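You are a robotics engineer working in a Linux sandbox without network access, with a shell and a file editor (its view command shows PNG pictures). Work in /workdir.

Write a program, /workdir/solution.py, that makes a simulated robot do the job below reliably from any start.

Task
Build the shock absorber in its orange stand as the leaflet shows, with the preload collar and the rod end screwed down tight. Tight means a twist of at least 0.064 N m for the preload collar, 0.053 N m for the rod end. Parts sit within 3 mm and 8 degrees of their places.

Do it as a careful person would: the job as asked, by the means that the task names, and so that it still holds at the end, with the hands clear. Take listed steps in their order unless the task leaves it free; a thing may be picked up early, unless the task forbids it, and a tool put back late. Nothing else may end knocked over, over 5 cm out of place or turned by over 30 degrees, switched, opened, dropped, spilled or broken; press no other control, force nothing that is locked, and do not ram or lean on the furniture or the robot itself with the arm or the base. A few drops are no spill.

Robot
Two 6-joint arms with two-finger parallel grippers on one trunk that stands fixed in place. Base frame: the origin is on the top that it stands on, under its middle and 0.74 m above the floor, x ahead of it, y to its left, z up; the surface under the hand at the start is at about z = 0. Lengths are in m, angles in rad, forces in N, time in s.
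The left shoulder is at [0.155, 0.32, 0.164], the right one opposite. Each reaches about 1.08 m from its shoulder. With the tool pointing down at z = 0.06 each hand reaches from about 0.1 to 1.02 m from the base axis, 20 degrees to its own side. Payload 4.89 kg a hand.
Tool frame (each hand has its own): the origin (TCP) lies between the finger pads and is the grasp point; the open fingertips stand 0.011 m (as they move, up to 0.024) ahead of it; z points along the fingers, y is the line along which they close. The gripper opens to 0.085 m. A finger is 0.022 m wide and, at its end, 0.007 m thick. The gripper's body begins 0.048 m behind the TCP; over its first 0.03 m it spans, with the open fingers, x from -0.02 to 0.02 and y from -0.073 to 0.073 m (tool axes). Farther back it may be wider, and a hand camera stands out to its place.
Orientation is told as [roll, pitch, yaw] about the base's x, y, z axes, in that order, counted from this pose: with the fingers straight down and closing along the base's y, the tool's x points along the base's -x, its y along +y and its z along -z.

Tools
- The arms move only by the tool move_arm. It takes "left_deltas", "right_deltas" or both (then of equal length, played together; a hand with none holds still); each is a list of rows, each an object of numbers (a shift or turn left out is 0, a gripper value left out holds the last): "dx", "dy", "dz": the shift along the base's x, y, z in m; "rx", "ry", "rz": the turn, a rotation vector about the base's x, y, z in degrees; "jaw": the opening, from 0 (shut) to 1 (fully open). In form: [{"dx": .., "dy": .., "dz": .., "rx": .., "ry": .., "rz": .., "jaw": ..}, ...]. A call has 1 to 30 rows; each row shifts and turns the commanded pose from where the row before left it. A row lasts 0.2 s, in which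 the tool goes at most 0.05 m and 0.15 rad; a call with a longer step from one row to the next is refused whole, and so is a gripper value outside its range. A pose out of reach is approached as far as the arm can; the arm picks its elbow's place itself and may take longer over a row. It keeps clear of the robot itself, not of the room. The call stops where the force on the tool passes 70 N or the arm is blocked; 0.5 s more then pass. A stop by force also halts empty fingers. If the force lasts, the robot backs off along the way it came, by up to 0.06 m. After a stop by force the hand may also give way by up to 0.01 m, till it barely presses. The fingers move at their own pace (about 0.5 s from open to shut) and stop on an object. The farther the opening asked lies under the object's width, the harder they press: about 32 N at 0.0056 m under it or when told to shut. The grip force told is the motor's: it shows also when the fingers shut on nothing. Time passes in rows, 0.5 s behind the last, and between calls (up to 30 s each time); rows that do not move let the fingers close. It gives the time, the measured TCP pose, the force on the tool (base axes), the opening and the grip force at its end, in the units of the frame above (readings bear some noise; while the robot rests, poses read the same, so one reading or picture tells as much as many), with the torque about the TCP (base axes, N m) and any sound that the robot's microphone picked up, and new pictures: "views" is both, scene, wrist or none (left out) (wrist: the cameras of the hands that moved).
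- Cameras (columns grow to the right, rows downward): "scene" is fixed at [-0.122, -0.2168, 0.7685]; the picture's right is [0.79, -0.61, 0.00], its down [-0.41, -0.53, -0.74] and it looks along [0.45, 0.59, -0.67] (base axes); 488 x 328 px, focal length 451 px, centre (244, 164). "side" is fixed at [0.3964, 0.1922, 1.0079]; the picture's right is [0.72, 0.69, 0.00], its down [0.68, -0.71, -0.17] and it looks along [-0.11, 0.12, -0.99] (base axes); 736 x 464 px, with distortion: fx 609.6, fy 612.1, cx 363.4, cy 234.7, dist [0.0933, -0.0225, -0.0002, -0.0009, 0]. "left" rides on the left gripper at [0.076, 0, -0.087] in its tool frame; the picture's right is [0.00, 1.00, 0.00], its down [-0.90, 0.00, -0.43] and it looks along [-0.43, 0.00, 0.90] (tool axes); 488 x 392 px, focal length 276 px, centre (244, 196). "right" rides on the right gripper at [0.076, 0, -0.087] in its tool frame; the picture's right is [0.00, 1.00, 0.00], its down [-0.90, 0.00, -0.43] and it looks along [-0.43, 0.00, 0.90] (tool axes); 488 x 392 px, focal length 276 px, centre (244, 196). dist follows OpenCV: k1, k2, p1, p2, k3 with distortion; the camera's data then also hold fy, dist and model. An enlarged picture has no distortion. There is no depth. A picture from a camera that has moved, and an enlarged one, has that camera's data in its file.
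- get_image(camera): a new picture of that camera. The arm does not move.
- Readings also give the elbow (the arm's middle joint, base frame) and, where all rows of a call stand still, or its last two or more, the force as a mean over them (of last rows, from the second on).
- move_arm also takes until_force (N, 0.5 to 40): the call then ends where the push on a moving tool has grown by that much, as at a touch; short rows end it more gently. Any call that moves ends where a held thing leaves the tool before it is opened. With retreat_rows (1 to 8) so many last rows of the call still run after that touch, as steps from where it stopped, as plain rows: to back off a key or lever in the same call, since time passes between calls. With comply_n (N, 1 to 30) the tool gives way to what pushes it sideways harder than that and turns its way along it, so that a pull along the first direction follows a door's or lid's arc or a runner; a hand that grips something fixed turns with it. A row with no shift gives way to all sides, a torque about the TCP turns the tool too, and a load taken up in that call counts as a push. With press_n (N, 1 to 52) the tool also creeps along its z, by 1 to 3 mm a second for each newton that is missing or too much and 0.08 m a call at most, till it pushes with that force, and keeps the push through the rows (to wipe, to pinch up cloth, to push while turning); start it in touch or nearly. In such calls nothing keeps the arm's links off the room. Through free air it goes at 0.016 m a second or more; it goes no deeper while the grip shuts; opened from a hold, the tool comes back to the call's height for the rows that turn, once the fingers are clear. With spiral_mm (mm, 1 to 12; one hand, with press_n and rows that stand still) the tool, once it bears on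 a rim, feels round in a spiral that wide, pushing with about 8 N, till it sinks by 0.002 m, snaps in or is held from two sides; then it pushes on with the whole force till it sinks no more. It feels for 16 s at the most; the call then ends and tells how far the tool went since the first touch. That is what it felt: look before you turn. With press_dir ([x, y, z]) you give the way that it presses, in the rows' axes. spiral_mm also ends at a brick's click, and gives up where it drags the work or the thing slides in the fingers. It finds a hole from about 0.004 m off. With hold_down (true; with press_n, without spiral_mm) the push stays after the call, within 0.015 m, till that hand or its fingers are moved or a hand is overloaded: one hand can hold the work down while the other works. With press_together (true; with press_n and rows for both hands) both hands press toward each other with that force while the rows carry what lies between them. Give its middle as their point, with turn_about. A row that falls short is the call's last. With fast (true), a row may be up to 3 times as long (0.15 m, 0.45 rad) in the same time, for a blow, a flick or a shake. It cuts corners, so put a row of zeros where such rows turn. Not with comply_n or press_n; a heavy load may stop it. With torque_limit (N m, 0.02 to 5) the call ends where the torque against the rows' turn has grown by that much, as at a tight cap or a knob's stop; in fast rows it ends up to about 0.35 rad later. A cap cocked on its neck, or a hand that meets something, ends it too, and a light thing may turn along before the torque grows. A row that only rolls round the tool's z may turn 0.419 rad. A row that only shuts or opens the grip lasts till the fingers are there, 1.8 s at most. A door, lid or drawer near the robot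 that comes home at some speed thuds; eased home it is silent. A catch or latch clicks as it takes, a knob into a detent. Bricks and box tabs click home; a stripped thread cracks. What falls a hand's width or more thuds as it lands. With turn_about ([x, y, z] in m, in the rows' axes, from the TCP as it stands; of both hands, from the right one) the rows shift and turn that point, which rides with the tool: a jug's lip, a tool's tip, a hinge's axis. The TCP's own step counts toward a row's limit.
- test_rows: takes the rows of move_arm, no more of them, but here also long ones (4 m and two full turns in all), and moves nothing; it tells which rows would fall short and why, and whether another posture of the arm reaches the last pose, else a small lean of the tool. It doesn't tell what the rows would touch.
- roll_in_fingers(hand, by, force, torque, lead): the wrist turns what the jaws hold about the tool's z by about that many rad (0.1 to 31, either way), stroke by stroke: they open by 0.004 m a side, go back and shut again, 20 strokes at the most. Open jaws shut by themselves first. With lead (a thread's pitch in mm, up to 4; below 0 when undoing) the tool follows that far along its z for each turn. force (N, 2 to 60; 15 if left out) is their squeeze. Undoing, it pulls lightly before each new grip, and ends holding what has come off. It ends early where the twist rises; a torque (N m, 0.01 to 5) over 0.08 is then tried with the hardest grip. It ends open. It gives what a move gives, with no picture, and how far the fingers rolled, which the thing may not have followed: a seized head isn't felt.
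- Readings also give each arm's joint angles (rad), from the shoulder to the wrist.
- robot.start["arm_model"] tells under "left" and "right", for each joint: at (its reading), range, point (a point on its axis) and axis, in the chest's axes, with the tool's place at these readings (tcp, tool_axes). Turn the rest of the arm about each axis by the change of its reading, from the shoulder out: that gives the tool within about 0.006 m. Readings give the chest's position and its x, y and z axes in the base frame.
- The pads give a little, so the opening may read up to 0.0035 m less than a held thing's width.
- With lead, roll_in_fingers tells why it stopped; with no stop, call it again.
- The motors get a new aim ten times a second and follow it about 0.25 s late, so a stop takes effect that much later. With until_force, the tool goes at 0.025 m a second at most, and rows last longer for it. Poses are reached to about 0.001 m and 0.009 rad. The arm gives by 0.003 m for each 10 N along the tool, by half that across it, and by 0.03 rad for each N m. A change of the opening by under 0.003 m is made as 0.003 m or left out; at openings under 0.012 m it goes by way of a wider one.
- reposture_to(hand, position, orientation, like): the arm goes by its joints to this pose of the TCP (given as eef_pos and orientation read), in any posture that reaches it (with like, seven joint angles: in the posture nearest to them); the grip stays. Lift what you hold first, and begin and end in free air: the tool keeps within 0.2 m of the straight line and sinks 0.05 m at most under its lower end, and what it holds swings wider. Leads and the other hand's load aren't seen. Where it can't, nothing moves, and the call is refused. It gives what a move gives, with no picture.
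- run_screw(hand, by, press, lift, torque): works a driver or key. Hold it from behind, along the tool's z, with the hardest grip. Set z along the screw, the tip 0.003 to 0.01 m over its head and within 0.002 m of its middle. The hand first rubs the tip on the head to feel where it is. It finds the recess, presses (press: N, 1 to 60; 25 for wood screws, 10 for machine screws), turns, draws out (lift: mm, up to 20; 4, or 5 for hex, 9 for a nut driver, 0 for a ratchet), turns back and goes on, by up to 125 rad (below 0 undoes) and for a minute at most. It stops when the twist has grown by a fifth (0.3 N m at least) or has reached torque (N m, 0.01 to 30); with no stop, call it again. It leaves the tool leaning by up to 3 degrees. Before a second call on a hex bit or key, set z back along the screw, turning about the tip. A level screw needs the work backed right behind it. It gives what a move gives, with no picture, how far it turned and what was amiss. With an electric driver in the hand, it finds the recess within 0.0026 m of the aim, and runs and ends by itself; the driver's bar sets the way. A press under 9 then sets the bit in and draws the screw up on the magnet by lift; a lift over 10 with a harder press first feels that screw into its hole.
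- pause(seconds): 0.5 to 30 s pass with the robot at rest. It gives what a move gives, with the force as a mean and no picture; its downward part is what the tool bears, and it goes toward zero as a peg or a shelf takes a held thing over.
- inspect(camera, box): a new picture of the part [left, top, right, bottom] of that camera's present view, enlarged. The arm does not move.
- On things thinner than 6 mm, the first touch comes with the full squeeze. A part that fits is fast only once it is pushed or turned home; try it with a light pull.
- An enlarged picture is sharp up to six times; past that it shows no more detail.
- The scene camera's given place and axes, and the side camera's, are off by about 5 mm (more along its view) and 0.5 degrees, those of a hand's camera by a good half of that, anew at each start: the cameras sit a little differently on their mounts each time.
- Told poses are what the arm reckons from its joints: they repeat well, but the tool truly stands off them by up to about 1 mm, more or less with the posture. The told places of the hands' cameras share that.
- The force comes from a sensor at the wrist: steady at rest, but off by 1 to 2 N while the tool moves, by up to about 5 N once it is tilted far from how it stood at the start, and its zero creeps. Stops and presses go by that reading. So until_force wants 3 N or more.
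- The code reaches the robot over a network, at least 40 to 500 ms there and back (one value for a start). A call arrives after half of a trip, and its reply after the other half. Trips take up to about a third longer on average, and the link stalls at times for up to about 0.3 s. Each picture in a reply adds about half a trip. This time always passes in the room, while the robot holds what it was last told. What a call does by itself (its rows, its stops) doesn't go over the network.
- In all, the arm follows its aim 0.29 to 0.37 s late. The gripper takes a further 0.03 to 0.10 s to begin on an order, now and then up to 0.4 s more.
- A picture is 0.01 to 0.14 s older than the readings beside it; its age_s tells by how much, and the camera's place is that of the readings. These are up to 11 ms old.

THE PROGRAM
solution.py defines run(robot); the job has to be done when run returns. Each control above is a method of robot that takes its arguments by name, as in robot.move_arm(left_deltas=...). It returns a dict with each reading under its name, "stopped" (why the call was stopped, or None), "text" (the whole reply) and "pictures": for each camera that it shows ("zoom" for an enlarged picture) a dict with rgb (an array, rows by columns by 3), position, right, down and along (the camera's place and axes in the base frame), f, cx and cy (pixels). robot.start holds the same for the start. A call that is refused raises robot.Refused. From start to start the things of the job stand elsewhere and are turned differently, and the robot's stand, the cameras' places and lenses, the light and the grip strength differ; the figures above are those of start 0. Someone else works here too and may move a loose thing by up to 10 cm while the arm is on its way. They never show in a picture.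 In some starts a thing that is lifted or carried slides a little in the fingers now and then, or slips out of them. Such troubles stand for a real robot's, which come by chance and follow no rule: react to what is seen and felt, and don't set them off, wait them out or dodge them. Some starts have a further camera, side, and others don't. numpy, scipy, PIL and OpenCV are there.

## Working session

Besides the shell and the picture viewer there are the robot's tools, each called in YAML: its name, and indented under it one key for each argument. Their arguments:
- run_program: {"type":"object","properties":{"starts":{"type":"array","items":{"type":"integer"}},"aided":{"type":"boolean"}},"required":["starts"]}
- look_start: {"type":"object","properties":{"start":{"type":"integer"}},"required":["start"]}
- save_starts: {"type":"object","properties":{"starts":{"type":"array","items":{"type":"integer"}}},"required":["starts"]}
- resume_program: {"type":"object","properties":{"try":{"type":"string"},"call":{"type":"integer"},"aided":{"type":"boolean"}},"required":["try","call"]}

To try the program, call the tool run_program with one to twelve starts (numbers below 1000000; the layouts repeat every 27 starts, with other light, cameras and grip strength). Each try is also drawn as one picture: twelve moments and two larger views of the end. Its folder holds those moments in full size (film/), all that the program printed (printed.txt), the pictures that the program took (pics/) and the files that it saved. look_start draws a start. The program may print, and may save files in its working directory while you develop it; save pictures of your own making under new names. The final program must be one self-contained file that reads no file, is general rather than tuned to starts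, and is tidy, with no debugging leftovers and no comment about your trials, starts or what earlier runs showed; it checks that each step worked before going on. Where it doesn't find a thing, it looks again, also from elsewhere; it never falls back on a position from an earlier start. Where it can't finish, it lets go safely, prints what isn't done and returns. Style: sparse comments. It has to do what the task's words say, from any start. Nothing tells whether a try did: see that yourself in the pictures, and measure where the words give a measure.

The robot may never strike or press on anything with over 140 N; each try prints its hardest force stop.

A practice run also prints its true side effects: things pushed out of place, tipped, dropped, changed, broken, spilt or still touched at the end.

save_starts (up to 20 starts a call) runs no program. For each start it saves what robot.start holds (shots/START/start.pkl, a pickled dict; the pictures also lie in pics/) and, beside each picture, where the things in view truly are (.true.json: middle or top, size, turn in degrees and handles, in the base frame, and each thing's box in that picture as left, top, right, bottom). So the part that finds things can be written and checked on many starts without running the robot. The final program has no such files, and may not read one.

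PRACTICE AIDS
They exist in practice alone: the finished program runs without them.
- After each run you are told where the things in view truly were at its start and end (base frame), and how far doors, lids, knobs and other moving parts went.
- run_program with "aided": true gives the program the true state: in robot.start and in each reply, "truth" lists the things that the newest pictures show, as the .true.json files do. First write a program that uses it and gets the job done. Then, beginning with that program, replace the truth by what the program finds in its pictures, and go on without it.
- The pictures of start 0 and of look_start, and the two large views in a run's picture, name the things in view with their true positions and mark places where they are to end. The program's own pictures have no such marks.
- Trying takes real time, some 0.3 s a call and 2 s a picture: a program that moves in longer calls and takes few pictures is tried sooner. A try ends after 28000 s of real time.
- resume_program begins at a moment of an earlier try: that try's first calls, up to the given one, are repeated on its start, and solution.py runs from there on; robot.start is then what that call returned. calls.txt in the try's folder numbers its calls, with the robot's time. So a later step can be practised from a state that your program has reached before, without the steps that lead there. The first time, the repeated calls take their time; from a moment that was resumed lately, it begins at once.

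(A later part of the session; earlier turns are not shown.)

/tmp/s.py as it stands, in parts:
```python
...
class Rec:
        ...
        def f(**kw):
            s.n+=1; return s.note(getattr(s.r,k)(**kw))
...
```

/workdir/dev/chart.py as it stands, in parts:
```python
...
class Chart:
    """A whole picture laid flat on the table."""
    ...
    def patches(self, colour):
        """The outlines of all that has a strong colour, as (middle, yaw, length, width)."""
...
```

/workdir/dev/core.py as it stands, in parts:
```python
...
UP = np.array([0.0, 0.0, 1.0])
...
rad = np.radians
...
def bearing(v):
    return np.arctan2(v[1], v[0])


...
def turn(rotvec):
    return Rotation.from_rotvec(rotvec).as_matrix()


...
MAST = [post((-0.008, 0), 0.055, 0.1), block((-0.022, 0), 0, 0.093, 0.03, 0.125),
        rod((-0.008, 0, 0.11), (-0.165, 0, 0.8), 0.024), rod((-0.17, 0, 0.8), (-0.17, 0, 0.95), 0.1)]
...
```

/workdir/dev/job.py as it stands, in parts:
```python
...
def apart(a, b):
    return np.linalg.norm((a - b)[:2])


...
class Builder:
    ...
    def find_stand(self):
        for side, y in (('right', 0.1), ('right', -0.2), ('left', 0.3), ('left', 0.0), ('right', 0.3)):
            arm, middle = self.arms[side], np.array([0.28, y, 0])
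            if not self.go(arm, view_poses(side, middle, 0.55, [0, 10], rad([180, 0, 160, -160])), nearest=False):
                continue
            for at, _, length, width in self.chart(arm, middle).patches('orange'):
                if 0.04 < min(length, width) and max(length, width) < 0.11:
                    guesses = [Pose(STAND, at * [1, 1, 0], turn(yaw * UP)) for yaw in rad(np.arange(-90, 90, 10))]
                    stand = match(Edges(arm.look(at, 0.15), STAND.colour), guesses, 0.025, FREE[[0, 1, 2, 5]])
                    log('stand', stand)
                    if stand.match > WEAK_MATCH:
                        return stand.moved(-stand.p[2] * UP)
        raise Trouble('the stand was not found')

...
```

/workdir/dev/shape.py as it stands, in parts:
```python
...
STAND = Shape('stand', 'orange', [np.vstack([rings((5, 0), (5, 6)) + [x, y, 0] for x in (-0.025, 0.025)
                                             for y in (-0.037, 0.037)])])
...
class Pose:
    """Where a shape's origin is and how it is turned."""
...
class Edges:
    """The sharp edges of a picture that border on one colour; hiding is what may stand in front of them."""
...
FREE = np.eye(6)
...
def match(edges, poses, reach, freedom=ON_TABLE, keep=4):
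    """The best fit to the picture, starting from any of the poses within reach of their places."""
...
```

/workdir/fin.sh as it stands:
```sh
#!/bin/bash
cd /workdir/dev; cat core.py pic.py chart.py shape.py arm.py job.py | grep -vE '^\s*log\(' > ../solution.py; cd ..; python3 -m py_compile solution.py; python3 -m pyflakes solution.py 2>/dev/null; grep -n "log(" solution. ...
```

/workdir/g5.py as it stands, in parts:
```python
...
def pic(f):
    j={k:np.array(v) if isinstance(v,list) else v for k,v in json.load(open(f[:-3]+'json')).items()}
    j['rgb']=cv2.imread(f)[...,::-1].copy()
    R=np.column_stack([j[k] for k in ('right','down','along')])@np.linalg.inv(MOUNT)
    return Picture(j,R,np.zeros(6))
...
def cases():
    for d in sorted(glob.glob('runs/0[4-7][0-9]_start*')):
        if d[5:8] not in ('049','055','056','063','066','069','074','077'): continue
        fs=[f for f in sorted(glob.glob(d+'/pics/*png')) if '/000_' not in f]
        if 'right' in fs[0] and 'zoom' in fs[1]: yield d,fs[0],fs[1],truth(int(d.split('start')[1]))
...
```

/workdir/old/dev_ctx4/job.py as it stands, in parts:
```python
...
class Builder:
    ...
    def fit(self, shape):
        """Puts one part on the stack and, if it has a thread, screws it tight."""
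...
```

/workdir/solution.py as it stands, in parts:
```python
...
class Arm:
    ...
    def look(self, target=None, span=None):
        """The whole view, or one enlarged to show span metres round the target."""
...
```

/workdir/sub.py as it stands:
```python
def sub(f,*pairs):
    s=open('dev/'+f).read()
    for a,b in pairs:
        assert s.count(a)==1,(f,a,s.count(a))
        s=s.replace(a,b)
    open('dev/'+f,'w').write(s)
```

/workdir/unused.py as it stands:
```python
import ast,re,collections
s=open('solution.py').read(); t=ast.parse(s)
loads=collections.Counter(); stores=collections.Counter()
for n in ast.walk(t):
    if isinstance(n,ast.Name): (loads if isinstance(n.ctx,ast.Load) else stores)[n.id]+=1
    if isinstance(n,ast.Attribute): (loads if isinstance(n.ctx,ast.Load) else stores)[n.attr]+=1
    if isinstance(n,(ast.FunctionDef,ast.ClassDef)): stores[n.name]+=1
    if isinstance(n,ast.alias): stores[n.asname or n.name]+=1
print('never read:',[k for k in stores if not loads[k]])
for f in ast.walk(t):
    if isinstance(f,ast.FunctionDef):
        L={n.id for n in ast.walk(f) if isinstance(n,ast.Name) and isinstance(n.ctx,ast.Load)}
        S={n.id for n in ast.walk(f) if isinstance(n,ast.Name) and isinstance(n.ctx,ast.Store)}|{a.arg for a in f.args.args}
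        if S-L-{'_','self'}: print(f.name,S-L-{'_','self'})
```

```bash
cd /workdir && cat > g7.py <<'EOF'
from g5 import *
n=0; worst=[]
for d,a,z,T in cases():
    ch=Chart(pic(a),.085,np.array([.28,.1,0]),MAST)
    for at,yaw,l,w in ch.patches('orange'):
        if 0.04<min(l,w) and max(l,w)<.11:
            E=Edges(pic(z),'orange')
            g=[Pose(STAND, at * [1, 1, 0], turn(y * UP)) for y in rad(np.arange(-90, 90, 10))]
            fits=[match(E,g,r,FREE[[0,1,2,5]]) for r in (.006,.025)]
            s=max(fits,key=lambda f:f.match-10*apart(f.p,at))
            err=(s.p-T)*1000; n+=1
            yw=np.degrees(bearing(s.R[:,0]))
            worst.append((round(s.match,2),d[5:]))
            if np.hypot(*err[:2])>7 or abs(yw)>3 or s.match<.45:
              print(d[5:],'patch',((at-T)[:2]*1000).round(),'fit',err.round(),round(yw),round(s.match,2),[round(f.match,2) for f in fits])
            break
    else: print(d,'no patch')
print(n,sorted(worst)[:6])
EOF
time python3 g7.py; grep -n "def look" -A22 dev/arm.py
```

```text
049_start104 patch [-6.  2.] fit [-5.  5. -2.] 0 0.84 [np.float64(0.84), np.float64(0.84)]
049_start109 patch [1. 0.] fit [ 1.  3. -4.] 0 0.34 [np.float64(0.34), np.float64(0.41)]
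055_start117 patch [2. 5.] fit [2. 2. 3.] 0 0.38 [np.float64(0.38), np.float64(0.38)]
063_start146 patch [-2.  6.] fit [-1.  7.  1.] 0 0.47 [np.float64(0.47), np.float64(0.47)]
069_start164 patch [4. 2.] fit [ 4. -3. -4.] 0 0.43 [np.float64(0.43), np.float64(0.43)]
069_start165 patch [-3.  3.] fit [-1.  6. -0.] 0 0.45 [np.float64(0.45), np.float64(0.45)]
074_start181 patch [-3.  6.] fit [-1.  6.  1.] 0 0.42 [np.float64(0.42), np.float64(0.43)]
077_start164 patch [3. 1.] fit [ 4. -4. -7.] 0 0.43 [np.float64(0.43), np.float64(0.43)]
077_start181 patch [-3.  6.] fit [-2.  6.  2.] 1 0.42 [np.float64(0.42), np.float64(0.43)]
89 [(np.float64(0.34), '049_start109'), (np.float64(0.38), '055_start117'), (np.float64(0.42), '074_start181'), (np.float64(0.42), '077_start181'), (np.float64(0.43), '069_start164'), (np.float64(0.43), '077_start164')]
116:    def look(self, target=None, span=None):
117-        """The whole view, or one enlarged to show span metres round the target."""
118-        if target is None:
119-            return Picture(self.ask('get_image', camera=self.side)['pictures'][self.side], self.R, self.lens)
120-        axes = dict(zip(('right', 'down', 'along'), (self.R @ self.mount).T))
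121-        whole = Picture({**self.view, **axes, 'position': self.p + self.R @ CAMERA_AT}, self.R, self.lens)
122-        size = np.array(whole.rgb.shape[1::-1], float)
123-        half = size / 2 * np.clip(span * whole.scale(target) / size[1], 1 / 6, 1)
124-        middle = np.clip(whole.project(target), half, size - half)
125-        box = [float(x) for x in np.r_[middle - half, middle + half]]
126-        return Picture(self.ask('inspect', camera=self.side, box=box)['pictures']['zoom'], self.R, self.lens)
127-
128-    def solids(self, q):
129-        k = links(self.side, q)
130-        hand = rod(k['tcp'][0], k['tcp'][0] - 0.2 * k['R'][0][:, 2], 0.09)
131-        return trunk(self.side) + [rod(a[0], b[0], r) for a, b, r in arm_rods(self.side, k)] + [hand]
real	0m31.823s
user	0m31.608s
sys	0m0.332s
```

```bash
cd /workdir && python3 - <<'EOF'
from sub import sub
sub('job.py',("""                    stand = match(Edges(arm.look(at, 0.15), STAND.colour), guesses, 0.025, FREE[[0, 1, 2, 5]])
""","""                    edges = Edges(arm.look(at, 0.15), STAND.colour)
                    fits = [match(edges, guesses, reach, FREE[[0, 1, 2, 5]]) for reach in (0.006, 0.025)]
                    stand = max(fits, key=lambda fit: fit.match - 10 * apart(fit.p, at))
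"""))
EOF
./fin.sh; python3 unused.py; mkdir -p old/dev_078 && cp dev/{core,pic,chart,shape,arm,job,hook}.py old/dev_078/ && cp solution.py old/dev_078/solution_final.py; wc -l solution.py; grep -n "log(\|experiment\|open(\|truth\|pickle" solution.py; python3 -c "import solution"; md5sum solution.py; sed -n 1,600p solution.py
```

```text
 1618  9766 78895 solution.py
never read: ['run', '__init__', '_']
1618 solution.py
389:        ratio = np.log((self.rgb + 8.0) / self.ground).astype(np.float32)
424:        step = np.log(after[4:] / before[:-4]) * cv2.erode(self.seen.astype(np.uint8), np.ones((9, 3)))[2:-2]
582:        light = np.log(picture.rgb.astype(np.float32) + 12)
e708f8dc0bf7796aad4b9fcbf5a950bf  solution.py
"""Builds the shock absorber in its stand with one working arm and its hand camera."""
from collections import namedtuple
from itertools import chain, islice, permutations, product

import cv2
import numpy as np
from scipy import ndimage, optimize
from scipy.spatial.transform import Rotation

UP = np.array([0.0, 0.0, 1.0])
TOOL_DOWN = np.diag([-1.0, 1.0, -1.0])
SIGN = {'left': 1.0, 'right': -1.0}
JOINTS = [0, 1, 3, 4, 5, 6]
Q_LOW = np.array([-2.93, -1.62, 0.22, -1.1, 0.22, -2.93])
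Q_HIGH = np.array([2.93, 1.9, 2.8, 4.7, 2.92, 2.93])
Q_PARK = np.array([1.57, -0.65, 1.6, 0.95, 1.571, 0.0])
Q_WEIGHT = np.array([1.0, 1.0, 0.8, 0.4, 0.4, 0.2])
MAX_JAW = 0.085
RANDOM = np.random.default_rng(0)
rad = np.radians


class Trouble(Exception):
    """A step did not work."""


class Lost(Trouble):
    """A part is nowhere to be seen."""


def unit(v):
    return v / np.linalg.norm(v, axis=-1, keepdims=True)


def level(angle):
    return np.array([np.cos(angle), np.sin(angle), 0.0])


def bearing(v):
    return np.arctan2(v[1], v[0])


def wrap(angle):
    return (angle + np.pi) % (2 * np.pi) - np.pi


def turn(rotvec):
    return Rotation.from_rotvec(rotvec).as_matrix()


def rotvec(R):
    return Rotation.from_matrix(R).as_rotvec()


def tool_axes(heading, tilt):
    """Fingers down, then tilted to point along the heading; a positive tilt raises the camera."""
    h = level(heading)
    x, z = np.cos(tilt) * h + np.sin(tilt) * UP, np.sin(tilt) * h - np.cos(tilt) * UP
    return np.column_stack([x, np.cross(z, x), z])


# ---------------------------------------------------------------- kinematics

def shoulder(side):
    return np.array([0.06, SIGN[side] * 0.42, 0.164])


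def links(side, Q):
    """Joint places and axes for an array of postures."""
    s, q = SIGN[side], np.atleast_2d(Q).T[..., None]
    zero = 0 * q[0]
    out = np.hstack([np.cos(q[0]), -s * np.sin(q[0]), zero])
    inward = np.hstack([-np.sin(q[0]), -s * np.cos(q[0]), zero])

    def lean(a):
        return np.sin(a) * out + np.cos(a) * UP

    upper, fore, pitch = lean(q[1]), lean(q[1] + q[2]), q[1] + q[2] - q[3]
    elbow = shoulder(side) + 0.425 * upper
    wrist = elbow + 0.392 * fore
    neck = lean(pitch + np.pi / 2)
    z = -lean(pitch) * np.sin(q[4]) + inward * np.cos(q[4])
    x = -np.cos(q[5]) * neck + s * np.sin(q[5]) * np.cross(z, neck)
    return dict(out=out, inward=inward, upper=upper, fore=fore, elbow=elbow, wrist=wrist, neck=neck,
                tcp=wrist + 0.134 * inward + 0.1 * neck + 0.242 * z, R=np.stack([x, np.cross(z, x), z], -1))


def forward(side, q):
    k = links(side, q)
    return k['tcp'][0], k['R'][0]


def inverse(side, p, R):
    """The elbow-up posture for a tool pose, or None."""
    s, z = SIGN[side], R[:, 2]
    w = p - 0.242 * z - shoulder(side)
    reach = np.hypot(w[0], w[1])
    if reach < 0.165:
        return None
    a = np.arctan2(w[1], w[0]) + s * np.arcsin(0.134 / reach)
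    out, inward = level(a), level(a - s * np.pi / 2)
    pitch = np.arctan2(-z @ out, -z[2])
    neck = np.cos(pitch) * out - np.sin(pitch) * UP
    u, v = w @ out - 0.1 * np.cos(pitch), w[2] + 0.1 * np.sin(pitch)
    c = (u * u + v * v - 0.425 ** 2 - 0.392 ** 2) / (2 * 0.425 * 0.392)
    if abs(c) > 1:
        return None
    bend = np.arccos(c)
    lift = np.arctan2(u, v) - np.arctan2(0.392 * np.sin(bend), 0.425 + 0.392 * c)
    roll = np.arctan2(s * R[:, 0] @ np.cross(z, neck), -R[:, 0] @ neck)
    q = np.array([wrap(-s * a), lift, bend, lift + bend - pitch, np.arccos(z @ inward), roll])
    return q if np.all(q > Q_LOW) and np.all(q < Q_HIGH) else None


def poses_along(side, way, step=0.04):
    """Tool poses, a row apart, along straight joint moves through the postures."""
    poses = []
    for a, b in zip(way, way[1:]):
        k = links(side, np.linspace(a, b, 41))
        shift = np.linalg.norm(np.diff(k['tcp'], axis=0), axis=1).max()
        spin = np.linalg.norm(rotvec(k['R'][1:] @ k['R'][:-1].transpose(0, 2, 1)), axis=1).max()
        k = links(side, np.linspace(a, b, int(40 * max(shift / step, spin / 0.125)) + 2)[1:])
        poses += zip(k['tcp'], k['R'])
    return poses


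def effort(a, b):
    return np.abs((b - a) * Q_WEIGHT).sum()


def finger_tip(jaw):
    """How far the fingertips stand ahead of the TCP."""
    return np.sqrt(0.0575 ** 2 - (jaw / 2 - 0.0066) ** 2) - 0.0339


def hand_balls(jaw):
    """Balls (x, y, z, radius) that cover the hand, in the tool frame; the fingertips come first."""
    tip, half, balls = finger_tip(jaw), jaw / 2, []
    for s in (-1, 1):
        balls += [(x, s * (half + 0.0035), tip - z, 0.0038) for x in (-0.008, -0.003, 0.003, 0.008)
                  for z in (0.003, 0.008, 0.014)]
    for s in (-1, 1):
        balls += [(x, s * (half + 0.0068), tip - z, 0.0072) for x in (-0.0045, 0.0045)
                  for z in (0.013, 0.02, 0.027, 0.034)]
        knuckle, outer = np.array([half + 0.008, tip - 0.046]), np.array([half + 0.027, tip - 0.05])
        crank = np.array([0.054 + 0.4 * min(half, 0.026), -0.062 - 0.5 * half])
        for a, b, x in ((knuckle, np.array([0.013, -0.075]), 0.011), (outer, crank, 0.006)):
            balls += [(u, s * y, z, 0.0105) for y, z in np.linspace(a, b, 4) for u in (-x, x)]
        balls += [(0, s * 0.02, -0.07, 0.024), (0, s * 0.035, -0.085, 0.022)]
        balls += [(-0.044, s * 0.007, z, 0.018) for z in (-0.094, -0.111)]
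    balls += [(0, 0, -0.07, 0.025), (0.081, 0, -0.098, 0.02), (0.06, 0, -0.108, 0.009), (0.045, 0, -0.114, 0.009)]
    balls += [(0, 0, z, 0.044) for z in (-0.115, -0.145, -0.18)]
    return np.array(balls)


FINGERTIP_BALLS = 24
HAND_BULK = np.array([(0, 0, 0.005, 0.03), (0, 0.04, -0.02, 0.035), (0, -0.04, -0.02, 0.035), (0, 0.04, -0.07, 0.035),
                      (0, -0.04, -0.07, 0.035), (0.081, 0, -0.098, 0.022), (-0.044, 0, -0.102, 0.028),
                      (0, 0, -0.12, 0.045), (0, 0, -0.18, 0.045), (0, 0, -0.242, 0.052)])


def arm_rods(side, k):
    """The arm's links as (from, to, radius), shoulder first."""
    s, i = shoulder(side), k['inward']
    neck = k['wrist'] + 0.134 * i
    head = neck + 0.1 * k['neck']
    return [(s + 0 * i, s + 0.155 * i, 0.067), (s + 0.138 * i, k['elbow'] + 0.138 * i, 0.054),
            (k['elbow'] + 0.01 * i, k['elbow'] + 0.155 * i, 0.064),
            (k['elbow'] + 0.007 * i, k['wrist'] + 0.007 * i, 0.045), (k['wrist'] - 0.015 * i, neck, 0.047),
            (neck - 0.02 * k['neck'], head, 0.047), (head - 0.02 * k['R'][..., 2], head + 0.06 * k['R'][..., 2], 0.047)]


def in_base(k, points):
    return k['tcp'][:, None] + np.einsum('nij,mj->nmi', k['R'], points)


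# ---------------------------------------------------------------- solids, as distance functions

def rod(a, b, radius):
    a, b = np.asarray(a, float), np.asarray(b, float)
    ab = b - a

    def distance(P):
        t = np.clip(((P - a) * ab).sum(-1) / ((ab * ab).sum(-1) + 1e-12), 0, 1)
        return np.linalg.norm(P - a - t[..., None] * ab, axis=-1) - radius
    return distance


def post(at, radius, top):
    def distance(P):
        side, over = np.hypot(P[..., 0] - at[0], P[..., 1] - at[1]) - radius, P[..., 2] - top
        return np.hypot(np.maximum(side, 0), np.maximum(over, 0)) + np.minimum(np.maximum(side, over), 0)
    return distance


def block(at, yaw, half_x, half_y, top):
    axes = np.array([level(yaw), level(yaw + np.pi / 2), UP])

    def distance(P):
        d = np.abs((P - [at[0], at[1], 0]) @ axes.T) - [half_x, half_y, top]
        return np.linalg.norm(np.maximum(d, 0), axis=-1) + np.minimum(d.max(-1), 0)
    return distance


def easel(a, b):
    """A leaflet that leans back from its foot line a-b, away from the robot."""
    along = unit(b - a)
    back = np.array([along[1], -along[0], 0.0]) * np.sign(along[1])
    face = -0.887 * back + 0.462 * UP

    def distance(P):
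        d = P - (a + b) / 2
        return np.maximum.reduce([d @ face, d[..., 2] - 0.268, np.abs(d @ along) - np.linalg.norm(b - a) / 2])
    return distance


def trunk(side):
    return [post(shoulder(side), 0.066, 0.235), post(shoulder(side), 0.076, 0.03)]


MAST = [post((-0.008, 0), 0.055, 0.1), block((-0.022, 0), 0, 0.093, 0.03, 0.125),
        rod((-0.008, 0, 0.11), (-0.165, 0, 0.8), 0.024), rod((-0.17, 0, 0.8), (-0.17, 0, 0.95), 0.1)]


class Space:
    """What one hand, with a given opening and load, has to keep clear of."""

    def __init__(self, side, jaw, solids, robot_solids, load=None):
        self.side, self.solids, self.robot_solids = side, solids, robot_solids
        self.hand = hand_balls(jaw)
        if load is not None:
            self.hand = np.vstack([self.hand, load])

    def room(self, Q, close=False):
        """Distance to spare beyond the margins, for each posture; close is for slow moves that feel their way."""
        k = links(self.side, Q)
        rods, counts = arm_rods(self.side, k), (4, 9, 4, 10, 4, 4, 3)
        arm = np.concatenate([np.linspace(a, b, n, axis=1) for (a, b, _), n in zip(rods, counts)], 1)
        arm_size = np.repeat([r for _, _, r in rods], counts)

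        def gap(solids, P, size):
            return (np.minimum.reduce([s(P) for s in solids]) - size).min(1)

        P = np.concatenate([in_base(k, self.hand[:, :3]), arm], 1)
        size = np.r_[self.hand[:, 3] + (0.005 if close else 0.012), arm_size + 0.015]
        if close:
            size[:FINGERTIP_BALLS] -= 0.003
        first = FINGERTIP_BALLS if close else 0
        rooms = [gap(self.solids + self.robot_solids, P, size), (P[..., 2] - size)[:, first:].min(1)]

        bulk = in_base(k, HAND_BULK[:, :3])
        P, size = np.concatenate([bulk, arm[:, -11:]], 1), np.r_[HAND_BULK[:, 3], arm_size[-11:]] + 0.012
        own = [rod(a[:, None], b[:, None], r) for a, b, r in rods]
        rooms += [gap(trunk(self.side) + own[:2] + ([] if close else self.robot_solids), P, size),
                  gap(own[3:4], bulk[:, :-1], HAND_BULK[:-1, 3] + 0.008),
                  gap(own[3:5], bulk[:, :7], HAND_BULK[:7, 3] + 0.022)]
        return np.minimum.reduce(rooms)

    def room_along(self, poses, close=False):
        """The least room over a run of tool poses; -1 where the arm cannot follow them."""
        Q = []
        for p, R in poses:
            Q.append(inverse(self.side, p, R))
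            if Q[-1] is None or len(Q) > 1 and np.abs(Q[-1] - Q[-2]).max() > 1.0:
                return -1.0
        return self.room(np.array(Q), close).min()

    def passes(self, a, b, ends):
        """Whether a straight joint move is free; right over the ends, it may be as cramped as they are."""
        Q = np.linspace(a, b, int(effort(a, b) / 0.02) + 2)
        k = links(self.side, Q)
        head = ((k['wrist'] + 0.1 * k['neck'] - shoulder(self.side)) * k['out']).sum(1)
        if np.abs(head).min() < 0.07 or head.min() * head.max() < 0:
            return False
        least = np.minimum.reduce([min(room - 0.001, 0) * (np.linalg.norm((k['tcp'] - p)[:, :2], axis=1) < 0.04)
                                   for p, room in ends])
        return all(self.room(Q[::5]) > least[::5]) and all(self.room(Q) > least)

    def path(self, a, b, tries=250):
        """Postures from a to b with straight, free joint moves between them, or None."""
        poses = [forward(self.side, q) for q in (a, b)]
        ends = [(p, room) for (p, _), room in zip(poses, self.room(np.array([a, b])))]
        if self.passes(a, b, ends):
            return [a, b]
        for height in (0.1, 0.16, 0.22, 0.3, 0.4):
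            way = [inverse(self.side, np.r_[p[:2], max(p[2], height)], R) for p, R in poses]
            way = [a] + [q for q in way if q is not None] + [b]
            if all(self.passes(u, v, ends) for u, v in zip(way, way[1:])):
                return self.shorten(way, ends)
        trees = [[[q]] for q in (a, b)]
        for tree, (p, R), height in ((t, pose, h) for t, pose in zip(trees, poses) for h in (0.05, 0.12, 0.2)):
            q = inverse(self.side, p + height * UP, R)
            if q is not None and self.passes(tree[-1][-1], q, ends):
                tree.append(tree[-1] + [q])
        for n in range(tries):
            mine, other = trees[n % 2], trees[1 - n % 2]
            aim = np.clip(a + (b - a) * RANDOM.random() + RANDOM.normal(0, 0.5, 6), Q_LOW, Q_HIGH)
            way = min(mine, key=lambda w: effort(w[-1], aim))
            aim = way[-1] + (aim - way[-1]) * min(1, RANDOM.uniform(0.2, 1.0) / effort(way[-1], aim))
            if not self.passes(way[-1], aim, ends):
                continue
            mine.append(way + [aim])
            rest = min(other, key=lambda w: effort(w[-1], aim))
            if self.passes(aim, rest[-1], ends):
                way = mine[-1] + rest[::-1]
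                return self.shorten(way[::-1] if n % 2 else way, ends)
        return None

    def shorten(self, way, ends):
        out, i = [way[0]], 0
        while i < len(way) - 1:
            i = next(j for j in range(len(way) - 1, i, -1) if j == i + 1 or self.passes(way[i], way[j], ends))
            out.append(way[i])
        return out


# ---------------------------------------------------------------- pictures

class Picture:
    """A hand camera's picture; lens is the camera's shift and turn from its told place, in the tool's axes."""

    def __init__(self, shot, tool, lens):
        self.shot, self.tool, self.rgb = shot, tool, np.ascontiguousarray(shot['rgb'])
        self.f, self.centre = shot['f'], np.array([shot['cx'], shot['cy']]) - 0.5
        self.correct(lens)

    def correct(self, lens):
        told = np.column_stack([self.shot[k] for k in ('right', 'down', 'along')])
        self.eye, self.axes = self.shot['position'] + self.tool @ lens[:3], turn(self.tool @ lens[3:]) @ told

    def project(self, P):
        d = (P - self.eye) @ self.axes
        return self.centre + self.f * d[..., :2] / np.maximum(d[..., 2:], 0.01)

    def scale(self, P):
        """Pixels to the metre at P."""
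        return self.f / np.maximum((P - self.eye) @ self.axes[:, 2], 0.01)

    def ray(self, pixel):
        return unit(self.axes @ np.r_[pixel - self.centre, self.f])


def likeness(rgb, colour):
    """How strongly each pixel shows a colour, from 0 to about 1."""
    r, g, b = np.moveaxis(rgb.astype(np.float32), -1, 0)
    high, low = np.maximum(np.maximum(r, g), b), np.minimum(np.minimum(r, g), b)
    if colour == 'white':
        return np.clip(2 * low - high, 0, None) / 255
    if colour == 'black':
        return np.clip(1 - (r + high) / 255, 0, None)
    excess = {'red': r - g - 2 * np.maximum(g - b, 0), 'orange': 4 * np.minimum(0.66 * r - g, g - b),
              'yellow': g - b - 1.5 * np.abs(r - g), 'green': 1.5 * (g - np.maximum(r, b)),
              'blue': 1.5 * (b - np.maximum(r, g)) - 0.2 * b}[colour]
    return np.clip(excess / (high + 25), 0, 1)


def in_sight(eye, P, solids):
    rays = eye + (P - eye)[:, None] * np.linspace(0, 1, 60)[:, None]
    return np.minimum.reduce([s(rays) for s in solids]).min(1) > 0


class Chart:
    """A whole picture laid flat on the table."""
    CELL = 0.0015

    def __init__(self, picture, jaw, middle, hiding):
        self.picture, self.hiding = picture, hiding
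        self.corner = np.array([middle[0] - 0.36, middle[1] - 0.54, 0.006])
        self.P = self.place(np.moveaxis(np.mgrid[:480, :720], 0, -1))
        free = np.pad(np.ones(np.array(picture.rgb.shape[:2]) - 4, np.uint8), 2)
        for ball in hand_balls(jaw)[:-8]:
            at = picture.eye + picture.tool @ (ball[:3] - CAMERA_AT)
            cv2.circle(free, picture.project(at).astype(int), int(1.2 * ball[3] * picture.scale(at)), 0, -1)
        pixels = picture.project(self.P).astype(np.float32)
        self.rgb = cv2.remap(picture.rgb, pixels, None, cv2.INTER_LINEAR, borderMode=cv2.BORDER_REPLICATE)
        steep = unit(picture.eye - self.P)[..., 2] > 0.6
        self.seen = (cv2.remap(free, pixels, None, cv2.INTER_NEAREST) > 0) & steep
        self.ground = cv2.medianBlur(self.rgb, 45).astype(np.float32) + 8

    def place(self, cells):
        return self.corner + self.CELL * cells @ np.eye(2, 3)

    def shows(self, P):
        cells = ((P - self.corner)[:, :2].T / self.CELL).round()
        seen = ndimage.map_coordinates(cv2.erode(self.seen.astype(np.uint8), np.ones((11, 11))), cells, order=0) > 0
        return seen & in_sight(self.picture.eye, P, self.hiding)

    def strength(self, colour):
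        ratio = np.log((self.rgb + 8.0) / self.ground).astype(np.float32)
        spread, high = np.ptp(self.rgb, axis=-1), self.rgb.max(-1)
        if colour == 'white':
            return np.clip(ratio.min(-1), 0, 1) * np.clip(1 - 4.0 * spread / (high + 8.0), 0, 1)
        if colour == 'black':
            return np.clip(-ratio[..., 0], 0, 1) * (spread < 0.45 * high + 8)
        return likeness(self.rgb, colour)

    def spots(self, colour, radius):
        """Patches of a colour that are about so large, as (strength, place), strongest first."""
        strength = self.strength(colour) * self.seen
        inner = cv2.GaussianBlur(strength, (0, 0), 0.7 * radius / self.CELL)
        peak = inner - cv2.GaussianBlur(strength, (0, 0), 1.8 * radius / self.CELL)
        cells = np.argwhere((peak == cv2.dilate(peak, np.ones((15, 15)))) & (peak > 0.015))
        P, values = self.place(cells), peak[tuple(cells.T)]
        shown = self.shows(P)
        return sorted(zip(values[shown], P[shown]), key=lambda spot: -spot[0])

    def patches(self, colour):
        """The outlines of all that has a strong colour, as (middle, yaw, length, width)."""
        mask = ((likeness(self.rgb, colour) > 0.25) & self.seen).astype(np.uint8)
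        mask = cv2.morphologyEx(mask, cv2.MORPH_CLOSE, np.ones((5, 5)))
        found = []
        for contour in cv2.findContours(mask.T.copy(), cv2.RETR_EXTERNAL, cv2.CHAIN_APPROX_SIMPLE)[0]:
            middle, size, yaw = cv2.minAreaRect(contour)
            if min(size) > 4:
                found.append((self.place(np.array(middle)), rad(yaw), *(self.CELL * np.array(size))))
        return found

    def paper_edge(self):
        """Points where, going ahead, the table gives way to something light and broad."""
        light = cv2.GaussianBlur(self.rgb.min(-1).astype(np.float32) + 8, (0, 0), 1)
        before = ndimage.maximum_filter1d(light, 15, axis=0, origin=7)
        beyond = self.ground.min(-1)[np.r_[12:480, [479] * 12]]
        after = np.minimum(ndimage.maximum_filter1d(light, 5, axis=0, origin=-2), beyond)
        step = np.log(after[4:] / before[:-4]) * cv2.erode(self.seen.astype(np.uint8), np.ones((9, 3)))[2:-2]
        P = self.P[2:-2][(step > 0.2) & (step == ndimage.maximum_filter1d(step, 15, axis=0))][::2]
        return P[in_sight(self.picture.eye, P, self.hiding)] * [1, 1, 0]


def leaflet_foot(P):
    """The ends of the longest straight run among the points, drawn out to a leaflet's width."""
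    best = P[:0]
    for yaw in rad(np.arange(-35, 35, 0.5)) if len(P) else ():
        ahead = P @ level(yaw)
        order = np.sort(ahead)
        first = order[np.argmax(np.searchsorted(order, order + 0.01) - np.arange(len(order)))]
        on = P[(ahead >= first) & (ahead <= first + 0.01)]
        if len(on) > len(best):
            best, along = on, level(yaw + np.pi / 2)
    if len(best) < 30:
        return None
    order = np.sort((best - best.mean(0)) @ along)
    last = np.searchsorted(order, order + 0.43)
    first = np.argmax(last - np.arange(len(order)))
    low, high = order[first], order[last[first] - 1]
    spare = max(0.42 - (high - low), 0.005)
    return best.mean(0) + (low - spare) * along, best.mean(0) + (high + spare) * along


# ---------------------------------------------------------------- shapes

def rings(*profile):
    """Points of the circles (radius, height) round the z axis; in mm, returned in m."""
    a = np.linspace(0, 2 * np.pi, 48, endpoint=False)
    return np.vstack([np.column_stack([r * np.cos(a), r * np.sin(a), z + 0 * a]) for r, z in profile]) / 1000


def across(points):
    """Rings laid on their side to make the rod end's eye, with its bore along y."""
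    return points[:, [0, 2, 1]] + 0.0213 * UP


class Shape:
    """Convex pieces that give the silhouette, the two rims of a bore, and other rims seen from above or below.

    seat is the height of its foot on the stack, hold the place on its axis for the fingers, jaw the opening to ask for.
    """

    def __init__(self, name, colour, pieces, bore=(), above=(), below=(), seat=0.0, hold=0.009, jaw=0.0,
                 either_way=False):
        self.name, self.colour, self.pieces, self.bore = name, colour, pieces, bore
        self.rims = [(rings(c), UP) for c in above] + [(rings(c), -UP) for c in below]
        self.seat, self.hold, self.jaw, self.either_way = seat, hold, jaw, either_way
        self.points = np.vstack(pieces)
        self.height, self.width = self.points[:, 2].max(), 2 * pieces[0][:, 0].max()


def bore(radius, low, high):
    return [rings((radius, low)), rings((radius, high))]


def spring(name, colour, length, **rest):
    return Shape(name, colour, [rings((12.3, 0), (13.3, 1), (13.3, length - 1), (12.3, length))],
                 bore(11.3, 1, length - 1), either_way=True, **rest)


COLLAR = Shape('preload collar', 'red', [rings((14.8, 0), (14.8, 8.5)), rings((11.4, 8.5), (11.4, 12.5))],
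               bore(10.3, 0, 12.5), [(14.6, 8.5)], [(14.6, 0)], seat=0.0442)
SHORT_SPRING = spring('short spring', 'yellow', 18, seat=0.049, hold=0.011)
COUPLER = Shape('spring coupler', 'white', [rings((14.2, 3.6), (14.2, 9.4)), rings((11, 0), (11, 13))],
                bore(10.5, 0, 13), [(14.2, 9.4)], [(14.2, 3.6)], seat=0.0635, either_way=True)
BUMP_STOP = Shape('bump stop', 'green', [rings((6.5, 0), (6.5, 8.5), (5, 13))],
                  bore(2.2, 0, 12.7), [(5, 13)], [(6.5, 0)], seat=0.092, hold=0.008, jaw=0.0085)
LONG_SPRING = spring('long spring', 'blue', 46, seat=0.073, hold=0.026)
SEAT = Shape('spring seat', 'black', [rings((14.2, 3), (14.2, 8.2), (3, 12)), rings((10.1, 0), (11.2, 1.5), (11.2, 3))],
             bore(2.2, 1, 12), [(14.2, 8.2)], [(10.2, 0), (14.2, 3)], seat=0.1155)
ROD_END = Shape('rod end', 'black',
                [rings((5, 0), (5, 10.4)), rings((4.4, 10.4), (4.4, 18)), across(rings((6, -3.3), (6, 3.3)))],
                [across(rim) for rim in bore(3, -3.4, 3.4)], seat=0.1318, hold=0.0085)
SPRINGS = (SHORT_SPRING, LONG_SPRING)
PARTS = [COLLAR, SHORT_SPRING, COUPLER, BUMP_STOP, LONG_SPRING, SEAT, ROD_END]
PLATE_TOP = 0.006
STAND = Shape('stand', 'orange', [np.vstack([rings((5, 0), (5, 6)) + [x, y, 0] for x in (-0.025, 0.025)
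                                             for y in (-0.037, 0.037)])])
CAP = Shape('cap', 'red', [rings((7.5, 0), (7.5, 6.7))], above=[(7.5, 6.7)], seat=0.085)
ROD_TIP = Shape('rod', 'white', [rings((2, -1.5), (2, -0.5))], seat=0.135)


class Loop:
    """The convex outline of some points in a picture, as evenly spread points with their normals."""

    def __init__(self, picture, P):
        hull = cv2.convexHull(picture.project(P).astype(np.float32), returnPoints=False)[:, 0]
        P = P[np.r_[hull, hull[0]]]
        corners = picture.project(P)
        sides = np.diff(corners, axis=0)
        self.sides = unit(sides[:, ::-1] * [1, -1] + 1e-9)
        self.offsets = (self.sides * corners[:-1]).sum(1)
        way = np.r_[0, np.cumsum(np.linalg.norm(sides, axis=1))]
        at = np.linspace(0, way[-1], int(way[-1] / picture.scale(P[0]) / 0.0012) + 12, endpoint=False)
        self.points = np.column_stack([np.interp(at, way, c) for c in P.T])
        self.pixels, self.normals = picture.project(self.points), self.sides[np.searchsorted(way, at, 'right') - 1]
        self.shown = np.ones(len(at), bool)

    def covers(self, other):
        return (other.pixels @ self.sides.T - self.offsets).max(1) < 0


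class Pose:
    """Where a shape's origin is and how it is turned."""

    def __init__(self, shape, p, R=np.eye(3), match=0.0):
        self.shape, self.p, self.R, self.match = shape, np.array(p, float), R, match
        self.axis = R[:, 2]
        self.middle = self.p + self.axis * shape.height / 2

    def place(self, points):
        return self.p + points @ self.R.T

    def moved(self, shift, spin=np.zeros(3)):
        """Shifted, and turned about its middle."""
        R = turn(spin)
        return Pose(self.shape, self.middle + shift + R @ (self.p - self.middle), R @ self.R, self.match)

    def on_tool(self, p, R):
        """This pose, given in the tool's frame, with the tool at p, R."""
        return Pose(self.shape, p + R @ self.p, R @ self.R, self.match)

    def in_tool(self, p, R):
        return self.on_tool(-R.T @ p, R.T)

    def foot(self):
        return self.place(self.shape.points)[:, 2].min()

    def lean(self, heading):
        """The angle from upright to the axis, toward the heading."""
        return np.arctan2(self.axis @ level(heading), self.axis[2])

    def outline(self, picture):
        """Points along the edges that the picture would show, with their normals in the picture."""
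        shape, to_eye = self.shape, unit(picture.eye - self.middle) @ self.R
        loops = [Loop(picture, self.place(piece)) for piece in shape.pieces]
        for loop, other in permutations(loops, 2):
            loop.shown &= ~other.covers(loop)
        loops += [Loop(picture, self.place(rim)) for rim, facing in shape.rims if facing @ to_eye > 0.3]
        facing = unit(shape.bore[1][0] - shape.bore[0][0]) @ to_eye if shape.bore else 0
        if abs(facing) > 0.3:
            far, near = (Loop(picture, self.place(rim)) for rim in shape.bore[::1 if facing > 0 else -1])
            far.shown = near.covers(far) & (shape is not ROD_END)
            loops += [near, far]
        return np.vstack([p.points[p.shown] for p in loops]), np.vstack([p.normals[p.shown] for p in loops])


def sample(image, pixels):
    return cv2.remap(image, pixels.astype(np.float32), None, cv2.INTER_LINEAR)


class Edges:
    """The sharp edges of a picture that border on one colour; hiding is what may stand in front of them."""

    def __init__(self, picture, colour, hiding=()):
        self.picture, self.hiding = picture, hiding
        light = np.log(picture.rgb.astype(np.float32) + 12)
        sharp = cv2.GaussianBlur(light, (0, 0), 1.3) - 0.8 * cv2.GaussianBlur(light, (0, 0), 4)
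        self.dy, self.dx = np.gradient(sharp, axis=(0, 1))
        self.grain = 3 * np.median(np.linalg.norm(self.dx, axis=-1)) + 0.004
        self.tint = np.clip(likeness(cv2.GaussianBlur(picture.rgb, (0, 0), 1), colour) / 0.3, 0.1, 1)
        self.own = cv2.GaussianBlur(cv2.dilate(self.tint, np.ones((9, 9))), (0, 0), 1.5)

    def outline(self, pose):
        P, N = pose.outline(self.picture)
        shown = in_sight(self.picture.eye, P, self.hiding) if self.hiding else slice(None)
        return P[shown], N[shown]

    def strength(self, dx, dy, nx, ny):
        along, aside = (np.linalg.norm(v, axis=-1) for v in (dx * nx + dy * ny, dy * nx - dx * ny))
        return np.maximum(along - aside, 0) / self.grain

    def search(self, poses, reach, keep):
        """The best of the poses, each slid across the line of sight to where it matches best."""
        picture, found = self.picture, []
```

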